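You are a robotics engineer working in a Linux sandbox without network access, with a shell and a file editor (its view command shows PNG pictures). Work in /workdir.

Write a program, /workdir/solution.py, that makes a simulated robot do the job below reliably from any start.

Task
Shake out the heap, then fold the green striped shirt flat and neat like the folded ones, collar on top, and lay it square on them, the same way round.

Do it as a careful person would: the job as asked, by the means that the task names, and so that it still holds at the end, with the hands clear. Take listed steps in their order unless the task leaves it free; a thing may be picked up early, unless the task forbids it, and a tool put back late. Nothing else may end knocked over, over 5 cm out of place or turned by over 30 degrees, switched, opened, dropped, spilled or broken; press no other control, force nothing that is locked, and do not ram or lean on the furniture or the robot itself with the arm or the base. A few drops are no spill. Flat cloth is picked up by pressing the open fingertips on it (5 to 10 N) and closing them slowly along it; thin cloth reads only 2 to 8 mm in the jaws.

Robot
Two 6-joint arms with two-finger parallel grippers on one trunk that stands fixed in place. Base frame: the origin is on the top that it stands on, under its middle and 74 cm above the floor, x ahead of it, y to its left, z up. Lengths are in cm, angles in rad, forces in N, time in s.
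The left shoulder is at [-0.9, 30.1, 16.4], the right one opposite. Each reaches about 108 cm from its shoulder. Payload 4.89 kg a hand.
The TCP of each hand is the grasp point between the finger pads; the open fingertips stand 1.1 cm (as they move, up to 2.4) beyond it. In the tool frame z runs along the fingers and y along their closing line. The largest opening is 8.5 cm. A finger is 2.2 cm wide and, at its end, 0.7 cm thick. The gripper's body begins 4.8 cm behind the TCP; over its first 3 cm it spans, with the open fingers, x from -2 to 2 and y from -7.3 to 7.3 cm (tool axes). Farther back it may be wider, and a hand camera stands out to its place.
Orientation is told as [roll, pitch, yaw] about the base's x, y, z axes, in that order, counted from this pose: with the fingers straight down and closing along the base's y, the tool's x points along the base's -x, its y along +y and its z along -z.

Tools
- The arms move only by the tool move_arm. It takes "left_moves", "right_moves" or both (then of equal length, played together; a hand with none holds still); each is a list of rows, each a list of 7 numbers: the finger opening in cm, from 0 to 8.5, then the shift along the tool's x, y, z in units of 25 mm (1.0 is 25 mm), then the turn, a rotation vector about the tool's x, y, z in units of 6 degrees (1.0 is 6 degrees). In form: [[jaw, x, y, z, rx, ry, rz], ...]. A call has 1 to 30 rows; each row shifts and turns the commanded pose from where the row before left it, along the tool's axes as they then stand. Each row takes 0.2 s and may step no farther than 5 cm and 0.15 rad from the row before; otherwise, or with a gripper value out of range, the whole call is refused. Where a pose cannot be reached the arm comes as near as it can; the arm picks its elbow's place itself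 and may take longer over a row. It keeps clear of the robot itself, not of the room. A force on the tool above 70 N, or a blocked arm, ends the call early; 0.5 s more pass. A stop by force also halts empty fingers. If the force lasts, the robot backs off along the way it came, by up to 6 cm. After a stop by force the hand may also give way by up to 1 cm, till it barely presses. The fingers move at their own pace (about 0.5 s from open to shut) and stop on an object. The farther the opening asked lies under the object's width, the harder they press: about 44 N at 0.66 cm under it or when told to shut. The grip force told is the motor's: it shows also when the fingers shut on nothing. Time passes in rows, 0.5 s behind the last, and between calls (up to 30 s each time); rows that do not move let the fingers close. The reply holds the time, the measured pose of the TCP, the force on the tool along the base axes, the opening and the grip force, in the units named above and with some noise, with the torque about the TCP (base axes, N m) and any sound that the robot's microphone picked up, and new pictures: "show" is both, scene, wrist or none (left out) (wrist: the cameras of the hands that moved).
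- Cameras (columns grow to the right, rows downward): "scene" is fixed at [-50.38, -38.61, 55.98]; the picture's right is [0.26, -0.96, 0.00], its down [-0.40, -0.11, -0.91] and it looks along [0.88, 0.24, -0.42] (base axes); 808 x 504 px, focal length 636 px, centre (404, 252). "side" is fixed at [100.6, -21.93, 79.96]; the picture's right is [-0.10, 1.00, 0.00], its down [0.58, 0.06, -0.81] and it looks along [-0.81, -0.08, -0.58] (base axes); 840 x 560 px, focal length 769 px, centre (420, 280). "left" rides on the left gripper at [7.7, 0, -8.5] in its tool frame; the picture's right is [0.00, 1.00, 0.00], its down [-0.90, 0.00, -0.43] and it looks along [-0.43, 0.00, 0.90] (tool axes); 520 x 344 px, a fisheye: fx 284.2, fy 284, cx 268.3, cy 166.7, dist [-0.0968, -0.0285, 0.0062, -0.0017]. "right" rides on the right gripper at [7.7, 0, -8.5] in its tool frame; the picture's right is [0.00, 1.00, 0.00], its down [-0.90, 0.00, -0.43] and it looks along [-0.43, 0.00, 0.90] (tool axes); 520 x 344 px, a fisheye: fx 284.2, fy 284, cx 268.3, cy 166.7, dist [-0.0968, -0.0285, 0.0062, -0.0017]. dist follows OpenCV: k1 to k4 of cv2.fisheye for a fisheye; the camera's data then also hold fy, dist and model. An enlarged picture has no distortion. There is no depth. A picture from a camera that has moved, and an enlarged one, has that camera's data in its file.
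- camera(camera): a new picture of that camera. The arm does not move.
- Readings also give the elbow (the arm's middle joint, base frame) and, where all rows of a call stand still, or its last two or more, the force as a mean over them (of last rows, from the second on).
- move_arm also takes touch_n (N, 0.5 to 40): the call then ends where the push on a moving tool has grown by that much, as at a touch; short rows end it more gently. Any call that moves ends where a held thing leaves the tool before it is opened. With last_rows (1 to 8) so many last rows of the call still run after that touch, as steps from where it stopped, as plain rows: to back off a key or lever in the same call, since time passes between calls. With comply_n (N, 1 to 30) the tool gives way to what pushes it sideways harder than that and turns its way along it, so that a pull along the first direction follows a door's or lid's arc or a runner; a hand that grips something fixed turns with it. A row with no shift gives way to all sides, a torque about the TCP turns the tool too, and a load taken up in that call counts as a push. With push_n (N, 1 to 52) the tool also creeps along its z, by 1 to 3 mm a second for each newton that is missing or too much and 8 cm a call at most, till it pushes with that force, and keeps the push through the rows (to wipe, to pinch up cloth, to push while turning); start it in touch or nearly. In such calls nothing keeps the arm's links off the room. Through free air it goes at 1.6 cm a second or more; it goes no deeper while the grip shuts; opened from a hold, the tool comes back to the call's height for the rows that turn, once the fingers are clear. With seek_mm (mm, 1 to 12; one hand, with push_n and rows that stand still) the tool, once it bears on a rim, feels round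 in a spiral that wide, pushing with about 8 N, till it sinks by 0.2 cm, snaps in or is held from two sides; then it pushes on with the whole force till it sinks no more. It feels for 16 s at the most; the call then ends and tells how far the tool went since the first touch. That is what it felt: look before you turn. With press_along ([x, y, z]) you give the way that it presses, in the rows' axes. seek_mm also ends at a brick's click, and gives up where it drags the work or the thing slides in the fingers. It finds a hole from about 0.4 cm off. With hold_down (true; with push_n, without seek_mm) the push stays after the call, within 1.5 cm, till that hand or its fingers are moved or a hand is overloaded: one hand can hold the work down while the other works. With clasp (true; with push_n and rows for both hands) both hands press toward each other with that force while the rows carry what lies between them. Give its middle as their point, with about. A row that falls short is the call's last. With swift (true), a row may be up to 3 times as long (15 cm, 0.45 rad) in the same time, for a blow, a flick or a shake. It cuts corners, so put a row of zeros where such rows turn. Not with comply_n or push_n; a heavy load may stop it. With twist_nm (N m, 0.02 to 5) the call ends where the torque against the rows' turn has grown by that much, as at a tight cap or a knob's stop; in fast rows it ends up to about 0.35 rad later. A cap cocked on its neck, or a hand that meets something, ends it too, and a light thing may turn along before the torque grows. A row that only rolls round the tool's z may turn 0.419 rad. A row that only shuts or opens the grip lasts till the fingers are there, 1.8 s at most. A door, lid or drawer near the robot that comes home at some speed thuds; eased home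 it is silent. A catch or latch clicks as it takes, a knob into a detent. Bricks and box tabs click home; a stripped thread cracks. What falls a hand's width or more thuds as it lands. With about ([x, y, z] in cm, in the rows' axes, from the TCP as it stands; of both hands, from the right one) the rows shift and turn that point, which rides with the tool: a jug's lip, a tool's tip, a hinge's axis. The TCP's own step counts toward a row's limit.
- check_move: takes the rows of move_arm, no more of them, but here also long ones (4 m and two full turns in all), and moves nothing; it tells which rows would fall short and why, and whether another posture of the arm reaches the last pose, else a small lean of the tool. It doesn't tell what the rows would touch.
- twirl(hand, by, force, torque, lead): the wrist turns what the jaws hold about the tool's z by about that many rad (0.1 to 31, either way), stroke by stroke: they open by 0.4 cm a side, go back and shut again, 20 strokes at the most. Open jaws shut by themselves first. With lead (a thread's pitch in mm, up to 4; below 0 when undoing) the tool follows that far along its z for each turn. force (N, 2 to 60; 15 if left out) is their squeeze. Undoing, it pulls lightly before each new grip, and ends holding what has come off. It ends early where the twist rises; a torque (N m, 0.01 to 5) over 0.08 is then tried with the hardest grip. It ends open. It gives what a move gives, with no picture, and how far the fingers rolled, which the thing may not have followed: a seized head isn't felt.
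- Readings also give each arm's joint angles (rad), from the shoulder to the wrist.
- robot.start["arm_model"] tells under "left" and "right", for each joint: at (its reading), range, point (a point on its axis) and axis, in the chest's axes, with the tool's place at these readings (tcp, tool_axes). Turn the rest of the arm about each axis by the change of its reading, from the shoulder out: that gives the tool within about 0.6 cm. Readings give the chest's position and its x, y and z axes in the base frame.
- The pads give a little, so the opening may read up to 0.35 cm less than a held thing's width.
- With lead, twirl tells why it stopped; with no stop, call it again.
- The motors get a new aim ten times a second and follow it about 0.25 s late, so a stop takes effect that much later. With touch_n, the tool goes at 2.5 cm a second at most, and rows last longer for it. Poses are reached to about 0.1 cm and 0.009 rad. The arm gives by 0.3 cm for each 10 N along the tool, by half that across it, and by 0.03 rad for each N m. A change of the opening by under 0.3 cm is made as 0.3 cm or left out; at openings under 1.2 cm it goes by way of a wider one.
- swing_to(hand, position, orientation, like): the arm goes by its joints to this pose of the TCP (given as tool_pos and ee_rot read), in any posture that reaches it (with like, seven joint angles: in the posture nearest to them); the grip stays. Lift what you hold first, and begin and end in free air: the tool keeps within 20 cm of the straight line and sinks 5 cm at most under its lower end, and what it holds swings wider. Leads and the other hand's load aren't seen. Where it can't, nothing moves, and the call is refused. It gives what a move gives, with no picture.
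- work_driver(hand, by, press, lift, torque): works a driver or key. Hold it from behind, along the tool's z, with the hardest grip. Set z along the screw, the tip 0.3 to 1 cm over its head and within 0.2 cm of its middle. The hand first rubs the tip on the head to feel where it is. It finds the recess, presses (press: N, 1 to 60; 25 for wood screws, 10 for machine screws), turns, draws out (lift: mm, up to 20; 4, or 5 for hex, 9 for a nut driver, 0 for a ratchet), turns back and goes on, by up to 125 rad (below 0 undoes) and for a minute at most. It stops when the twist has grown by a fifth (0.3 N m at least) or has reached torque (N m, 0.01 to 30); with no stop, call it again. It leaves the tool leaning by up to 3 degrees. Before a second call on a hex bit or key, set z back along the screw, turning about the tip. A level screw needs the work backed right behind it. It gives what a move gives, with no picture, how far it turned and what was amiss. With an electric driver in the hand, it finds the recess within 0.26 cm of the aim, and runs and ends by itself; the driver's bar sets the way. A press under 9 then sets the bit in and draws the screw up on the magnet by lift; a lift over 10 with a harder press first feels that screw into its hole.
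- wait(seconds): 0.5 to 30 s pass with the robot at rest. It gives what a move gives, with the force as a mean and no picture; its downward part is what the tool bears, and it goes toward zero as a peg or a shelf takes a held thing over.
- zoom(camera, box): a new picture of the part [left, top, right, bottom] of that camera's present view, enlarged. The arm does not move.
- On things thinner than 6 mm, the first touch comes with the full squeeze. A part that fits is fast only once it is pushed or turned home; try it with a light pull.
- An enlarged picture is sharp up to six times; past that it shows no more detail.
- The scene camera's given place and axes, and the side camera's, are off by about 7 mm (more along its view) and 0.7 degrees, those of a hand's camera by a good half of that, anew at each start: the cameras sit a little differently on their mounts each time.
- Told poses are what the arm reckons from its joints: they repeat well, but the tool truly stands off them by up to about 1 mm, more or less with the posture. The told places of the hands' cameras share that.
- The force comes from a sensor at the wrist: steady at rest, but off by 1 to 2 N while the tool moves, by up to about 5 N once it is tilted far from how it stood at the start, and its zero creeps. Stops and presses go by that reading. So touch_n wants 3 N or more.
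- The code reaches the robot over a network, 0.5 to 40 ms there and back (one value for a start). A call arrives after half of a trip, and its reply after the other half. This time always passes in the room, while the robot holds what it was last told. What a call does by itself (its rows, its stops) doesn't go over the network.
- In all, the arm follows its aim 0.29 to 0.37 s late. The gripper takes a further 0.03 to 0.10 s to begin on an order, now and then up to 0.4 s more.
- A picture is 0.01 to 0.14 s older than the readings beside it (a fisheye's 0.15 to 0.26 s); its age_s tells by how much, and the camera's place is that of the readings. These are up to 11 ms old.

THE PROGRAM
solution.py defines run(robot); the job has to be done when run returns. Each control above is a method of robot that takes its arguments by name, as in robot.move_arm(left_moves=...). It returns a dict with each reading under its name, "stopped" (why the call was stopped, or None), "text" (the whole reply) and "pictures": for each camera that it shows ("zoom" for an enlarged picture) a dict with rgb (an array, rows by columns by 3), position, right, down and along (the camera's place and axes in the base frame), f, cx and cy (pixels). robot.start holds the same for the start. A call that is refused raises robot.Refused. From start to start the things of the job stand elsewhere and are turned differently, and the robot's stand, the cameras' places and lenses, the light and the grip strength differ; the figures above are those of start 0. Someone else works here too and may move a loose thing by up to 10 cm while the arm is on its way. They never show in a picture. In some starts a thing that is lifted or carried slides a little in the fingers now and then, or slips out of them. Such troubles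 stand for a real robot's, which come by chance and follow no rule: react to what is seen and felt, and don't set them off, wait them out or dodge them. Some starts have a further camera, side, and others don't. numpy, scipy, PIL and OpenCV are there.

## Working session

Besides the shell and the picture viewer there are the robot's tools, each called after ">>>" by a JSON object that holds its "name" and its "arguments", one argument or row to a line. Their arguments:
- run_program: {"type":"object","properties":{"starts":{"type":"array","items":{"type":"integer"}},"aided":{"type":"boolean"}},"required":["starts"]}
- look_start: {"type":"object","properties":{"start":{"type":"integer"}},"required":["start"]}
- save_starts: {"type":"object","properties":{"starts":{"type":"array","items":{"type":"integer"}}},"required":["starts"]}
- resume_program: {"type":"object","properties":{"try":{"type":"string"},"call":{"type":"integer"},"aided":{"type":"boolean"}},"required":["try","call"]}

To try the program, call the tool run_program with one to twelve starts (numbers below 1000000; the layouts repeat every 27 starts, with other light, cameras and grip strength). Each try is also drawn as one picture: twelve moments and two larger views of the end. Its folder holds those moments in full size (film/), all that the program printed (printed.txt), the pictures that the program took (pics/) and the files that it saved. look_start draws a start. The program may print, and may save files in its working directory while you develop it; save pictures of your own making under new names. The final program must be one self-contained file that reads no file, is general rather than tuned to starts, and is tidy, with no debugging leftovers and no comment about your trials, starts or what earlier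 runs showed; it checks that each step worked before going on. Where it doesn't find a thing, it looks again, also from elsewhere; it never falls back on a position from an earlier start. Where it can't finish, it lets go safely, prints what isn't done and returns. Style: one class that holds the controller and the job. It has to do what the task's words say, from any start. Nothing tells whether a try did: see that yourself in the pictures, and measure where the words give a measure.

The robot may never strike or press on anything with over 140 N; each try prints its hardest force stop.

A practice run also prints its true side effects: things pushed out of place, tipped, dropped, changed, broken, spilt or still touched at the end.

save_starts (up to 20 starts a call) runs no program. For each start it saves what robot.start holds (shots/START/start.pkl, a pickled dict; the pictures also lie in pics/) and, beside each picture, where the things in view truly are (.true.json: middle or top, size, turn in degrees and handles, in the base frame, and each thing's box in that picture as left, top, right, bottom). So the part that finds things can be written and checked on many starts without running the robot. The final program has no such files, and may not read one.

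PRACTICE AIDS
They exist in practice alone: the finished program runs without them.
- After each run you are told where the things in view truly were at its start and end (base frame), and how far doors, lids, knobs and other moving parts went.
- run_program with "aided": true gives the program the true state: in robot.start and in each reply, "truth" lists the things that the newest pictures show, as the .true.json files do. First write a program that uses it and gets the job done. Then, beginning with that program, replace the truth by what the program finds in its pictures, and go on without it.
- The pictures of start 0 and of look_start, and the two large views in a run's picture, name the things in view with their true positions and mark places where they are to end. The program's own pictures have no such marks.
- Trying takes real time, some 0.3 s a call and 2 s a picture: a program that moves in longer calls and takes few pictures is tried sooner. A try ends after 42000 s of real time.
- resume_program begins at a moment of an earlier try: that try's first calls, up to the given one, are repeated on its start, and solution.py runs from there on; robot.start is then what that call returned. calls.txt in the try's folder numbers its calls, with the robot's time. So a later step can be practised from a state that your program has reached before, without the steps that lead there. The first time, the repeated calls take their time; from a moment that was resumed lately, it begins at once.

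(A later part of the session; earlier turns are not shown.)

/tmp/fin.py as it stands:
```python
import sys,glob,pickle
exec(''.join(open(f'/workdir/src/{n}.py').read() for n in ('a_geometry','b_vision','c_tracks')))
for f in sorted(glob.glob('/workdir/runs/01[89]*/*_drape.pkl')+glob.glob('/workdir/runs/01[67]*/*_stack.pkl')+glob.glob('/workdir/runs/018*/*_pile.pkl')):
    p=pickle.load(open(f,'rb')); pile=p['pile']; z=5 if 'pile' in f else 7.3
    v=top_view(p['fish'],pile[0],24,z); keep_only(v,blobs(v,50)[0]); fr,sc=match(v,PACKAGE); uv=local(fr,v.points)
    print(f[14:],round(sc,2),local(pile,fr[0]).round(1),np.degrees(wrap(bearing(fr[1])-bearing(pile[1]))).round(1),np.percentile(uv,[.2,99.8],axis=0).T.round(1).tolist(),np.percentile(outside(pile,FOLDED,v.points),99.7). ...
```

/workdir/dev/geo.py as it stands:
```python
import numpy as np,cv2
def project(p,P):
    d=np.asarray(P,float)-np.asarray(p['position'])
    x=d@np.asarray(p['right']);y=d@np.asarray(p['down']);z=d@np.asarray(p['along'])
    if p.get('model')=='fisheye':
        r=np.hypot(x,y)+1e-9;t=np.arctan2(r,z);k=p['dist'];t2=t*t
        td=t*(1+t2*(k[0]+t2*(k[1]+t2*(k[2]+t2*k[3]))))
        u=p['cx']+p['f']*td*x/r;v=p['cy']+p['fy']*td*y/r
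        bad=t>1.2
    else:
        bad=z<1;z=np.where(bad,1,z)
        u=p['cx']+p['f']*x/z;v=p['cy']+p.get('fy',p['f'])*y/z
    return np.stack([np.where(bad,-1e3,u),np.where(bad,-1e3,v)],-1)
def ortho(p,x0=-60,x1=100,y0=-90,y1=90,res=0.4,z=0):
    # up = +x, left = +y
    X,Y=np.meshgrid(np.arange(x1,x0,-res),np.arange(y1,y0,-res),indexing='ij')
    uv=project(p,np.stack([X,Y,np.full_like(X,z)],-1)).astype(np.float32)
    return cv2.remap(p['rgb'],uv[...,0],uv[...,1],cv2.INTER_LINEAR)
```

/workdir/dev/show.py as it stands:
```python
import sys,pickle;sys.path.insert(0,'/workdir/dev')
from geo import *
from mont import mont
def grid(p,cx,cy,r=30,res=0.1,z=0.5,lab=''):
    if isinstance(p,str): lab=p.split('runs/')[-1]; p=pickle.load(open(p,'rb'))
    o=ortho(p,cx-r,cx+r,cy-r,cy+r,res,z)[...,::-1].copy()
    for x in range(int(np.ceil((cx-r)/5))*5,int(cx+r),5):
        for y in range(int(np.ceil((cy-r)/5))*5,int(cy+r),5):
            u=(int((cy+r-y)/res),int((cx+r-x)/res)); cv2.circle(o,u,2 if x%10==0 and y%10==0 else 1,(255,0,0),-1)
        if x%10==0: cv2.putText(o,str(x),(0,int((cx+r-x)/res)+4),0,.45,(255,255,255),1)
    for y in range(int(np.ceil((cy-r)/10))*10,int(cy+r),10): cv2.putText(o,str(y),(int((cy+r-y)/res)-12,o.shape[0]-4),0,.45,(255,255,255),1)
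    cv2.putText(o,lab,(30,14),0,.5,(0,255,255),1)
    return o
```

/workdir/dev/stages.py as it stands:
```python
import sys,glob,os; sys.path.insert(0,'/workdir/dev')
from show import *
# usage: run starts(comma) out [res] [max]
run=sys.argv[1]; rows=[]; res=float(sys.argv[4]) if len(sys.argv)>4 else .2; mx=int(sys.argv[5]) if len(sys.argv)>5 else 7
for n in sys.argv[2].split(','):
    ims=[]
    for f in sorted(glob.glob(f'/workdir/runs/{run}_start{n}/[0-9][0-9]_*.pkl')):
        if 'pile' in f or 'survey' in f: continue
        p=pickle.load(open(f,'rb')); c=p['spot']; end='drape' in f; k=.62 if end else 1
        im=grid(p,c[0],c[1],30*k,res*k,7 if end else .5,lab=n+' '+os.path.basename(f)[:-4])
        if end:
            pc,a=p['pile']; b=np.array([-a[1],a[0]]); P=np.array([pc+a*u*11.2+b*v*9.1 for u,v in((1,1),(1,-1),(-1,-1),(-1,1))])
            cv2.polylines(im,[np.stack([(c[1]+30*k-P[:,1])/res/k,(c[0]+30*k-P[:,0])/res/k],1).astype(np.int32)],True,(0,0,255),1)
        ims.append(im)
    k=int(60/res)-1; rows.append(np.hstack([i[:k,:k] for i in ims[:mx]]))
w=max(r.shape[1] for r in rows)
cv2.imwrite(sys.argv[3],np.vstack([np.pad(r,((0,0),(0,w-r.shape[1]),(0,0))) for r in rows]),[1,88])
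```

View /tmp/a.jpg

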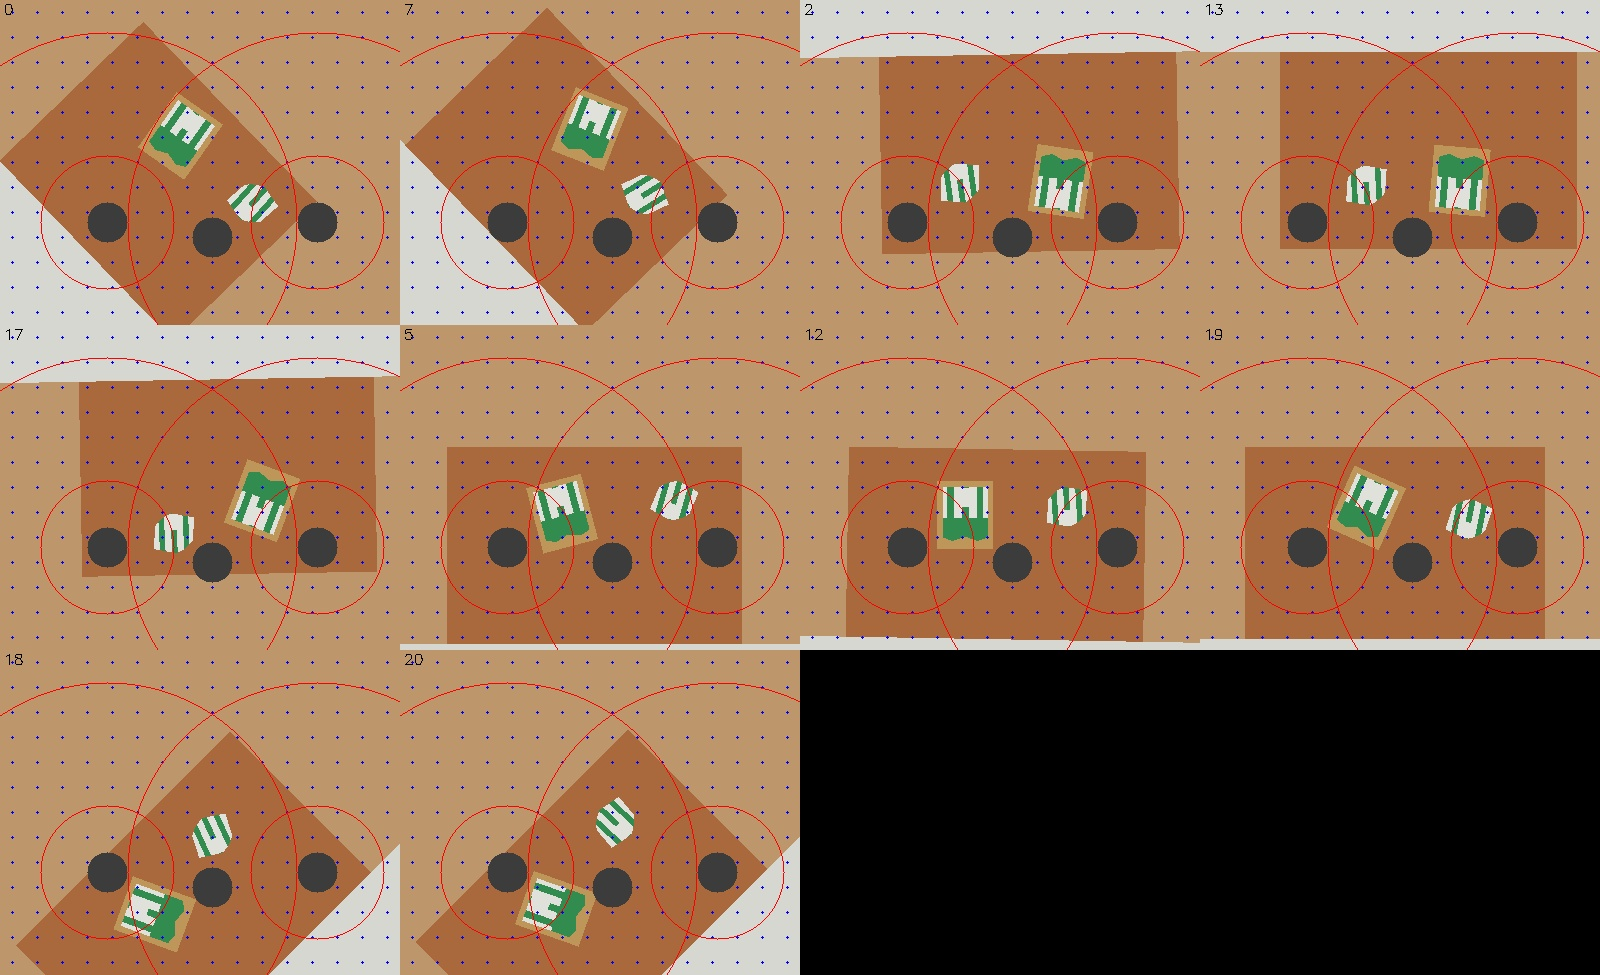

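View /workdir/runs/024_start61/film.png

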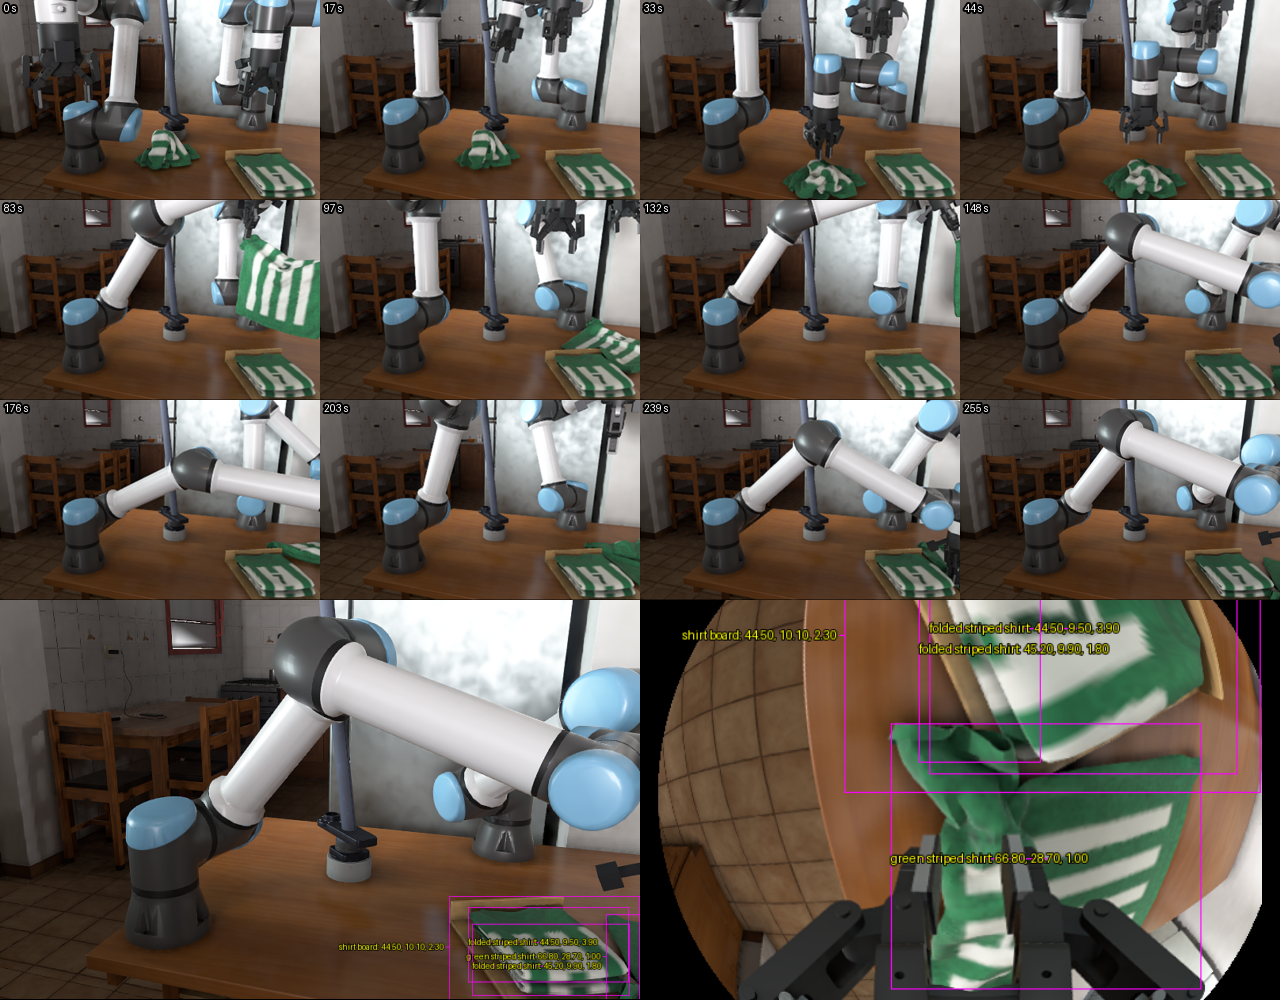

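```bash
cd /workdir; python dev/stages.py 022 38,40,61 /tmp/a.jpg .27 9;  python dev/stages.py 024 28 /tmp/b.jpg .27 12; python dev/stages.py 019 2 /tmp/c.jpg .27 9; python -c "
import cv2,numpy as np
I=[cv2.imread(f'/tmp/{n}.jpg') for n in 'abc']; w=max(i.shape[1] for i in I); cv2.imwrite('/tmp/a.jpg',np.vstack([np.pad(i,((0,0),(0,w-i.shape[1]),(0,0))) for i in I]))"; cat dev/replan.py
```

```text
import sys; __name__='x'
exec(open('/workdir/dev/sim.py').read())
class Got(Exception): pass
class Re(ShirtFolder):
    def take(s,plan): s.got=plan; raise Got
    def find_pile(s,shirt=None): pass
def replan(f,last,shaken):
    p=pickle.load(open(f,'rb')); n=int(f.split('start')[1].split('/')[0]); s=Re(Sim(n)); s.table=p['table']; s.pile=p['pile']; s.last=last; s.shaken=shaken
    v=s.shirt_in(p['fish']); s.outline=v.points[(v.points @ heading(np.arange(8) * np.pi / 4).T).argmax(0)]
    try: s.advance(v)
    except Got: return s,s.got
def show(s,plan):
    print('cost',plan.cost,'hang',plan.track.hang)
    for i in range(len(plan.track.points)):
        print(i,*[f"{h[0]} {w.p[i].round()} z{(-w.R[i][:,2]).round(1)} q{w.q[i].round(1)} bey {(outside(*s.table,w.links[i,3:10]).max(-1)+RADII[3:10]).max():.0f} self {self_gap(w.links[i]):.0f}" for h,w in plan.ways.items()],f"mut {mutual_gap(*[w.links[i] for w in plan.ways.values()]):.0f}")
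```

View /tmp/a.jpg

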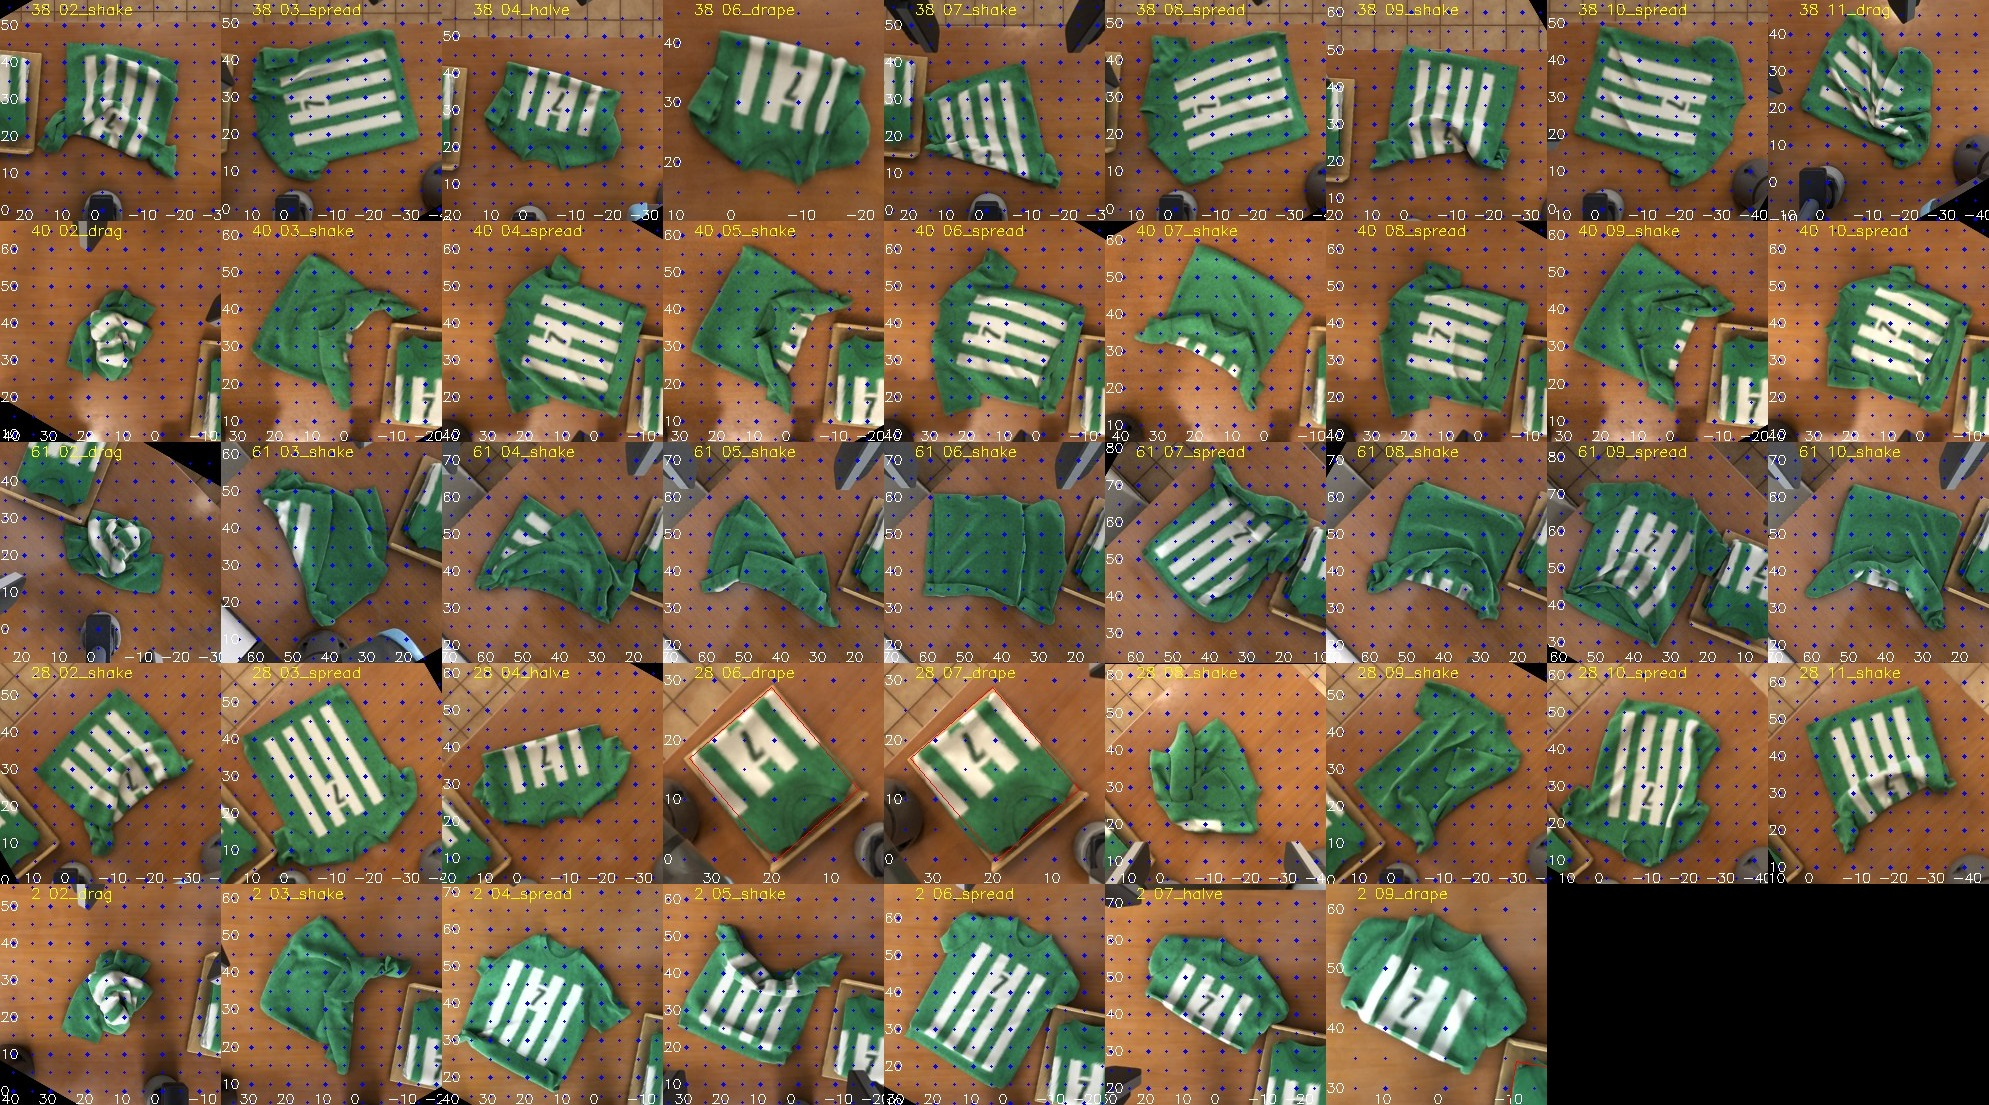

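```bash
cd /workdir; cat dev/fin.py; python dev/fin.py 019 022 024; grep -E "pat|inspect" runs/024_start28/log.txt | cut -c1-420; python - <<'E'
import json
for t in json.load(open('/workdir/runs/024_start28/truth07.json')): print(t)
E
```

```text
import glob,json,sys,os,numpy as np
L=json.load(open('/workdir/dev/layouts.json'))
for f in sorted(sum([glob.glob(f'/workdir/runs/{r}_start*/truth*.json') for r in sys.argv[1:]],[])):
    T=json.load(open(f)) or []; g=next((t for t in T if t['name'].startswith('green')),None); P=[t for t in T if t['name'].startswith('folded') and t['centre'][2]>3]
    n=int(f.split('start')[1].split('/')[0]); c,y=(P[0]['centre'][:2],P[0]['yaw']) if P else L[str(n%27)]['pile']
    a=np.radians(y+90); R=np.array([[np.cos(a),np.sin(a)],[-np.sin(a),np.cos(a)]]); F=lambda p:((np.array(p)[...,:2]-c)@R.T).round(1).tolist()
    print(f.split('runs/')[1],'centre',F(g['centre']),'corners',F(g['corners']),'neck',F(g['neck']),'top',g['top_z'],{k:v for k,v in g.items() if k not in('name','centre','corners','neck','top_z','own_corners','box')})
022_start47/truth07.json centre [-0.9, -0.8] corners [[9.0, -9.9], [9.7, 7.9], [-10.3, 8.1], [-11.1, -9.6]] neck [11.0, -0.6] top 9.5 {'lies_open': 0.29}
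022_start51/truth09.json centre [-1.5, 1.4] corners [[9.9, -7.2], [10.0, 9.6], [-10.9, 10.1], [-10.5, -6.2]] neck [8.9, -0.2] top 9.6 {'lies_open': 0.27}
022_start54/truth07.json centre [-1.0, -0.3] corners [[10.3, -8.6], [9.5, 7.8], [-11.0, 6.2], [-11.3, -9.1]] neck [9.9, -1.6] top 9.5 {'lies_open': 0.26}
024_start28/truth06.json centre [-0.9, -0.4] corners [[9.6, 9.2], [-10.9, 8.5], [-10.6, -8.5], [9.6, -9.7]] neck [10.3, 0.2] top 9.3 {'lies_open': 0.28}
024_start28/truth07.json centre [-0.8, -0.5] corners [[9.6, 9.1], [-10.9, 8.5], [-11.2, -8.2], [9.6, -9.8]] neck [10.4, 0.1] top 8.3 {'lies_open': 0.29}
024_start38/truth06.json centre [-0.5, -0.0] corners [[9.1, 9.5], [-10.8, 8.1], [-10.3, -6.9], [10.1, -9.6]] neck [10.5, 0.5] top 9.1 {'lies_open': 0.27}
024_start74/truth07.json centre [-1.6, -0.0] corners [[9.5, -8.3], [8.9, 9.4], [-11.1, 8.9], [-12.7, -8.0]] neck [10.6, -0.7] top 9.3 {'lies_open': 0.28}
[inspect True [0.5 0. ]] t=140 r=2632 | own [[9.3, 11.8, 5.1], [6.6, 17.2, 5.1], [13.3, 19.3, 5.8], [12.0, 22.2, 6.5]] neck [6.6, 13.2, 5.2] open 0.28 top 9.3
[patting] t=152 r=2774 l:[25.2 20.   8.2] w=0.45 g=0 F=[2 2 6] r:[13.9  9.9  8.6] w=0.45 g=0 F=[-1  0  1] | own [[9.3, 11.8, 5.1], [6.5, 17.2, 5.1], [13.3, 19.3, 5.8], [12.0, 22.2, 6.5]] neck [6.6, 13.2, 5.2] open 0.28 top 9.4
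[patted] t=153 r=2820 l:[25.7 20.3 19.3] w=0.45 g=0 F=[ 1  1 -1] r:[13.8  9.8 19.9] w=0.45 g=0 F=[0 0 0] | own [[9.2, 11.8, 5.1], [6.5, 17.2, 5.1], [13.3, 19.3, 5.8], [12.0, 22.2, 6.5]] neck [6.5, 13.2, 5.1] open 0.29 top 9.3
[patting] t=168 r=2966 l:[ 3.6 20.3  8.7] w=0.45 g=0 F=[-1  0  2] r:[15.9 30.9  8.8] w=0.45 g=0 F=[0 2 4] | own [[9.2, 11.8, 5.1], [6.5, 17.2, 5.1], [13.3, 19.3, 5.8], [11.9, 22.2, 6.5]] neck [6.5, 13.3, 5.1] open 0.28 top 8.3
[patted] t=169 r=3005 l:[ 3.3 20.  19.5] w=0.45 g=0 F=[0 0 1] r:[16.4 31.  19.5] w=0.45 g=0 F=[-1  1  3] | own [[9.2, 11.8, 5.1], [6.6, 17.2, 5.1], [13.3, 19.3, 5.8], [11.9, 22.2, 6.5]] neck [6.5, 13.2, 5.1] open 0.29 top 8.3
[inspect True [ 0.6 -0.1]] t=173 r=3020 | own [[9.2, 11.8, 5.1], [6.6, 17.2, 5.1], [13.3, 19.3, 5.8], [11.9, 22.2, 6.5]] neck [6.5, 13.2, 5.1] open 0.29 top 8.3
{'name': 'green striped shirt', 'centre': [14.6, 21.0, 6.2], 'corners': [[13.0, 6.9, 6.7], [28.1, 20.8, 6.1], [17.4, 33.6, 6.6], [0.6, 21.2, 6.3]], 'top_z': 8.3, 'own_corners': [[9.2, 11.8, 5.1], [6.6, 17.2, 5.1], [13.3, 19.3, 5.8], [11.9, 22.2, 6.5]], 'lies_open': 0.29, 'neck': [6.5, 13.2, 5.1]}
{'name': 'folded striped shirt', 'centre': [14.3, 20.1, 3.9], 'size': [18.9, 22.9, 2.1], 'yaw': 131.0, 'tilt': 0, 'foot_top_z': [2.9, 5.0]}
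{'name': 'folded striped shirt', 'centre': [14.3, 21.0, 1.8], 'size': [18.9, 22.9, 2.1], 'yaw': 128.0, 'tilt': 0, 'foot_top_z': [0.8, 2.9]}
{'name': 'shirt board', 'centre': [13.8, 20.4, 2.3], 'size': [22.0, 26.6, 4.5], 'yaw': 129.0, 'tilt': 0, 'foot_top_z': [0.0, 4.5]}
```

```bash
cd /workdir; python dev/ends.py 024 28,38,74,022_47,022_51 /tmp/b.jpg 1
```

```text
(no output)
```

View /tmp/b.jpg

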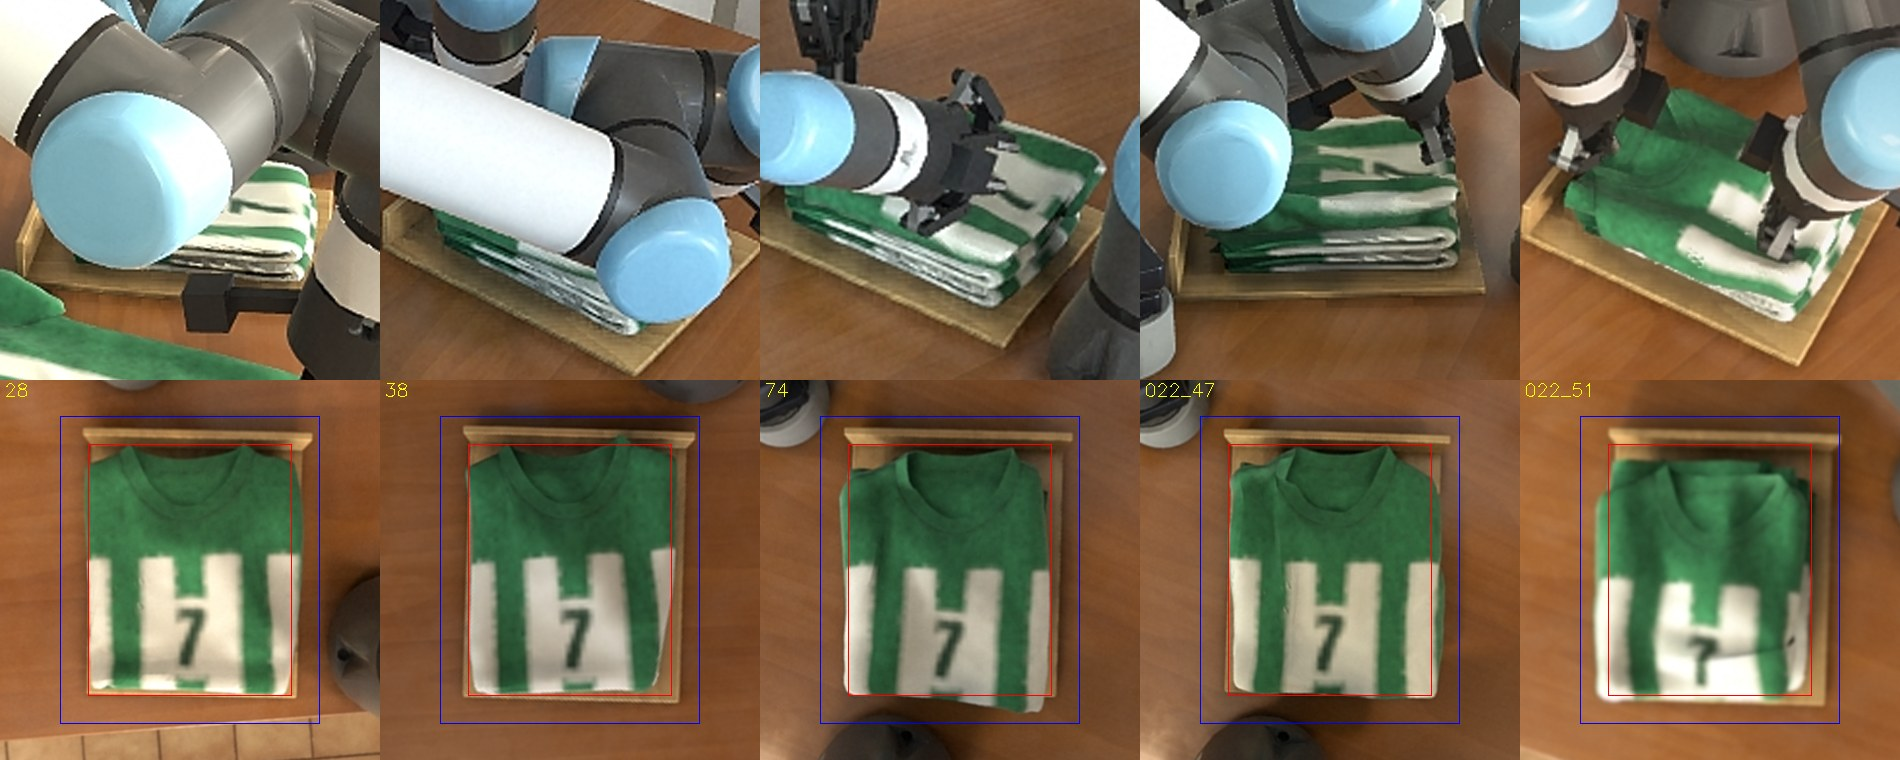

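```bash
cd /workdir; grep -E "drape cost|laid|free" runs/024_start28/log.txt | cut -d'|' -f1 | sed -n 7,10p; for r in 024_start28 024_start38 024_start74 022_start47 022_start54; do grep -A8 "drape cost" runs/$r/log.txt | grep -E "laid|free" | cut -c1-330; done
```

```text
[drape cost 4.7 right sw0 [30  0]/[15 57] left sw0 [0 0]/[ 0 30]] t=111 r=1976 
[laid] t=134 r=2538 l:[14.8  9.6  8.8] w=0.68 g=18 F=[2 1 0] r:[26.8 19.1  8. ] w=0.68 g=13 F=[-3 -2  0] 
[free] t=136 r=2611 
[laid] t=201 r=3646 l:[20.  -6.3  4.5] w=0.35 g=8 F=[0 1 0] r:[ 20.  -18.8   4.9] w=0.35 g=15 F=[0 0 1] 
[laid] t=134 r=2538 l:[14.8  9.6  8.8] w=0.68 g=18 F=[2 1 0] r:[26.8 19.1  8. ] w=0.68 g=13 F=[-3 -2  0] | own [[9.3, 11.5, 5.1], [6.6, 17.1, 5.1], [13.3, 19.2, 5.8], [12.0, 22.1, 6.5]] neck [6.5, 13.0, 5.4] open 0.27 top 9.4
[free] t=136 r=2611 | own [[9.3, 11.8, 5.1], [6.6, 17.2, 5.1], [13.3, 19.3, 5.8], [12.0, 22.2, 6.5]] neck [6.6, 13.2, 5.2] open 0.28 top 9.3
[laid] t=137 r=2671 l:[23.6 20.4  8.8] w=0.75 g=10 F=[1 3 0] r:[38.7 19.6  8.6] w=0.65 g=13 F=[-1  2  1] | own [[20.9, 25.8, 6.0], [20.0, 32.3, 5.1], [27.3, 28.6, 5.6], [31.1, 28.5, 6.3]] neck [19.2, 28.0, 6.0] open 0.26 top 9.4
[free] t=138 r=2751 | own [[21.1, 26.0, 5.8], [20.0, 32.3, 5.1], [27.3, 28.6, 5.6], [31.1, 28.6, 6.5]] neck [19.4, 28.3, 5.5] open 0.27 top 9.1
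[laid] t=164 r=2866 l:[-5.2 14.6  9.1] w=0.65 g=23 F=[ 1  2 -1] r:[ 2.3 27.9  8. ] w=0.65 g=6 F=[ 1 -1  1] | own [[-7.0, 12.5, 5.1], [-9.9, 18.4, 5.1], [-10.3, 25.3, 5.8], [-11.2, 22.3, 6.6]] neck [-13.8, 13.9, 5.6] open 0.26 top 9.6
[free] t=166 r=2945 | own [[-7.1, 12.6, 5.1], [-9.9, 18.4, 5.1], [-10.3, 25.3, 5.8], [-11.3, 22.4, 6.6]] neck [-14.1, 14.0, 5.6] open 0.28 top 9.3
[laid] t=145 r=3062 l:[-5.7 14.9  9.1] w=0.56 g=30 F=[-2  3  1] r:[ 1.5 27.6  8.2] w=0.56 g=28 F=[-6 -1 -2] | own [[-9.0, 12.9, 5.1], [-12.2, 18.2, 5.1], [-10.2, 24.4, 6.1], [-9.4, 21.2, 6.1]] neck [-13.7, 13.4, 5.5] open 0.28 top 9.2
[free] t=147 r=3118 | own [[-9.0, 12.8, 5.1], [-12.3, 18.2, 5.1], [-10.2, 24.5, 6.1], [-9.6, 21.4, 6.1]] neck [-14.1, 13.6, 5.2] open 0.29 top 9.5
[laid] t=143 r=3159 l:[40.1 21.5  9.1] w=0.6 g=28 F=[ 0 -2  0] r:[52.6 12.7  9. ] w=0.55 g=34 F=[-2  1  0] | own [[33.4, 16.4, 5.1], [34.1, 18.7, 5.1], [37.9, 9.0, 7.3], [39.1, 13.5, 5.0]] neck [33.2, 19.0, 5.6] open 0.24 top 9.5
[free] t=145 r=3211 | own [[33.4, 16.4, 5.1], [34.2, 18.7, 5.2], [37.9, 8.9, 7.2], [39.1, 13.5, 5.0]] neck [33.3, 19.0, 5.7] open 0.26 top 9.5
```

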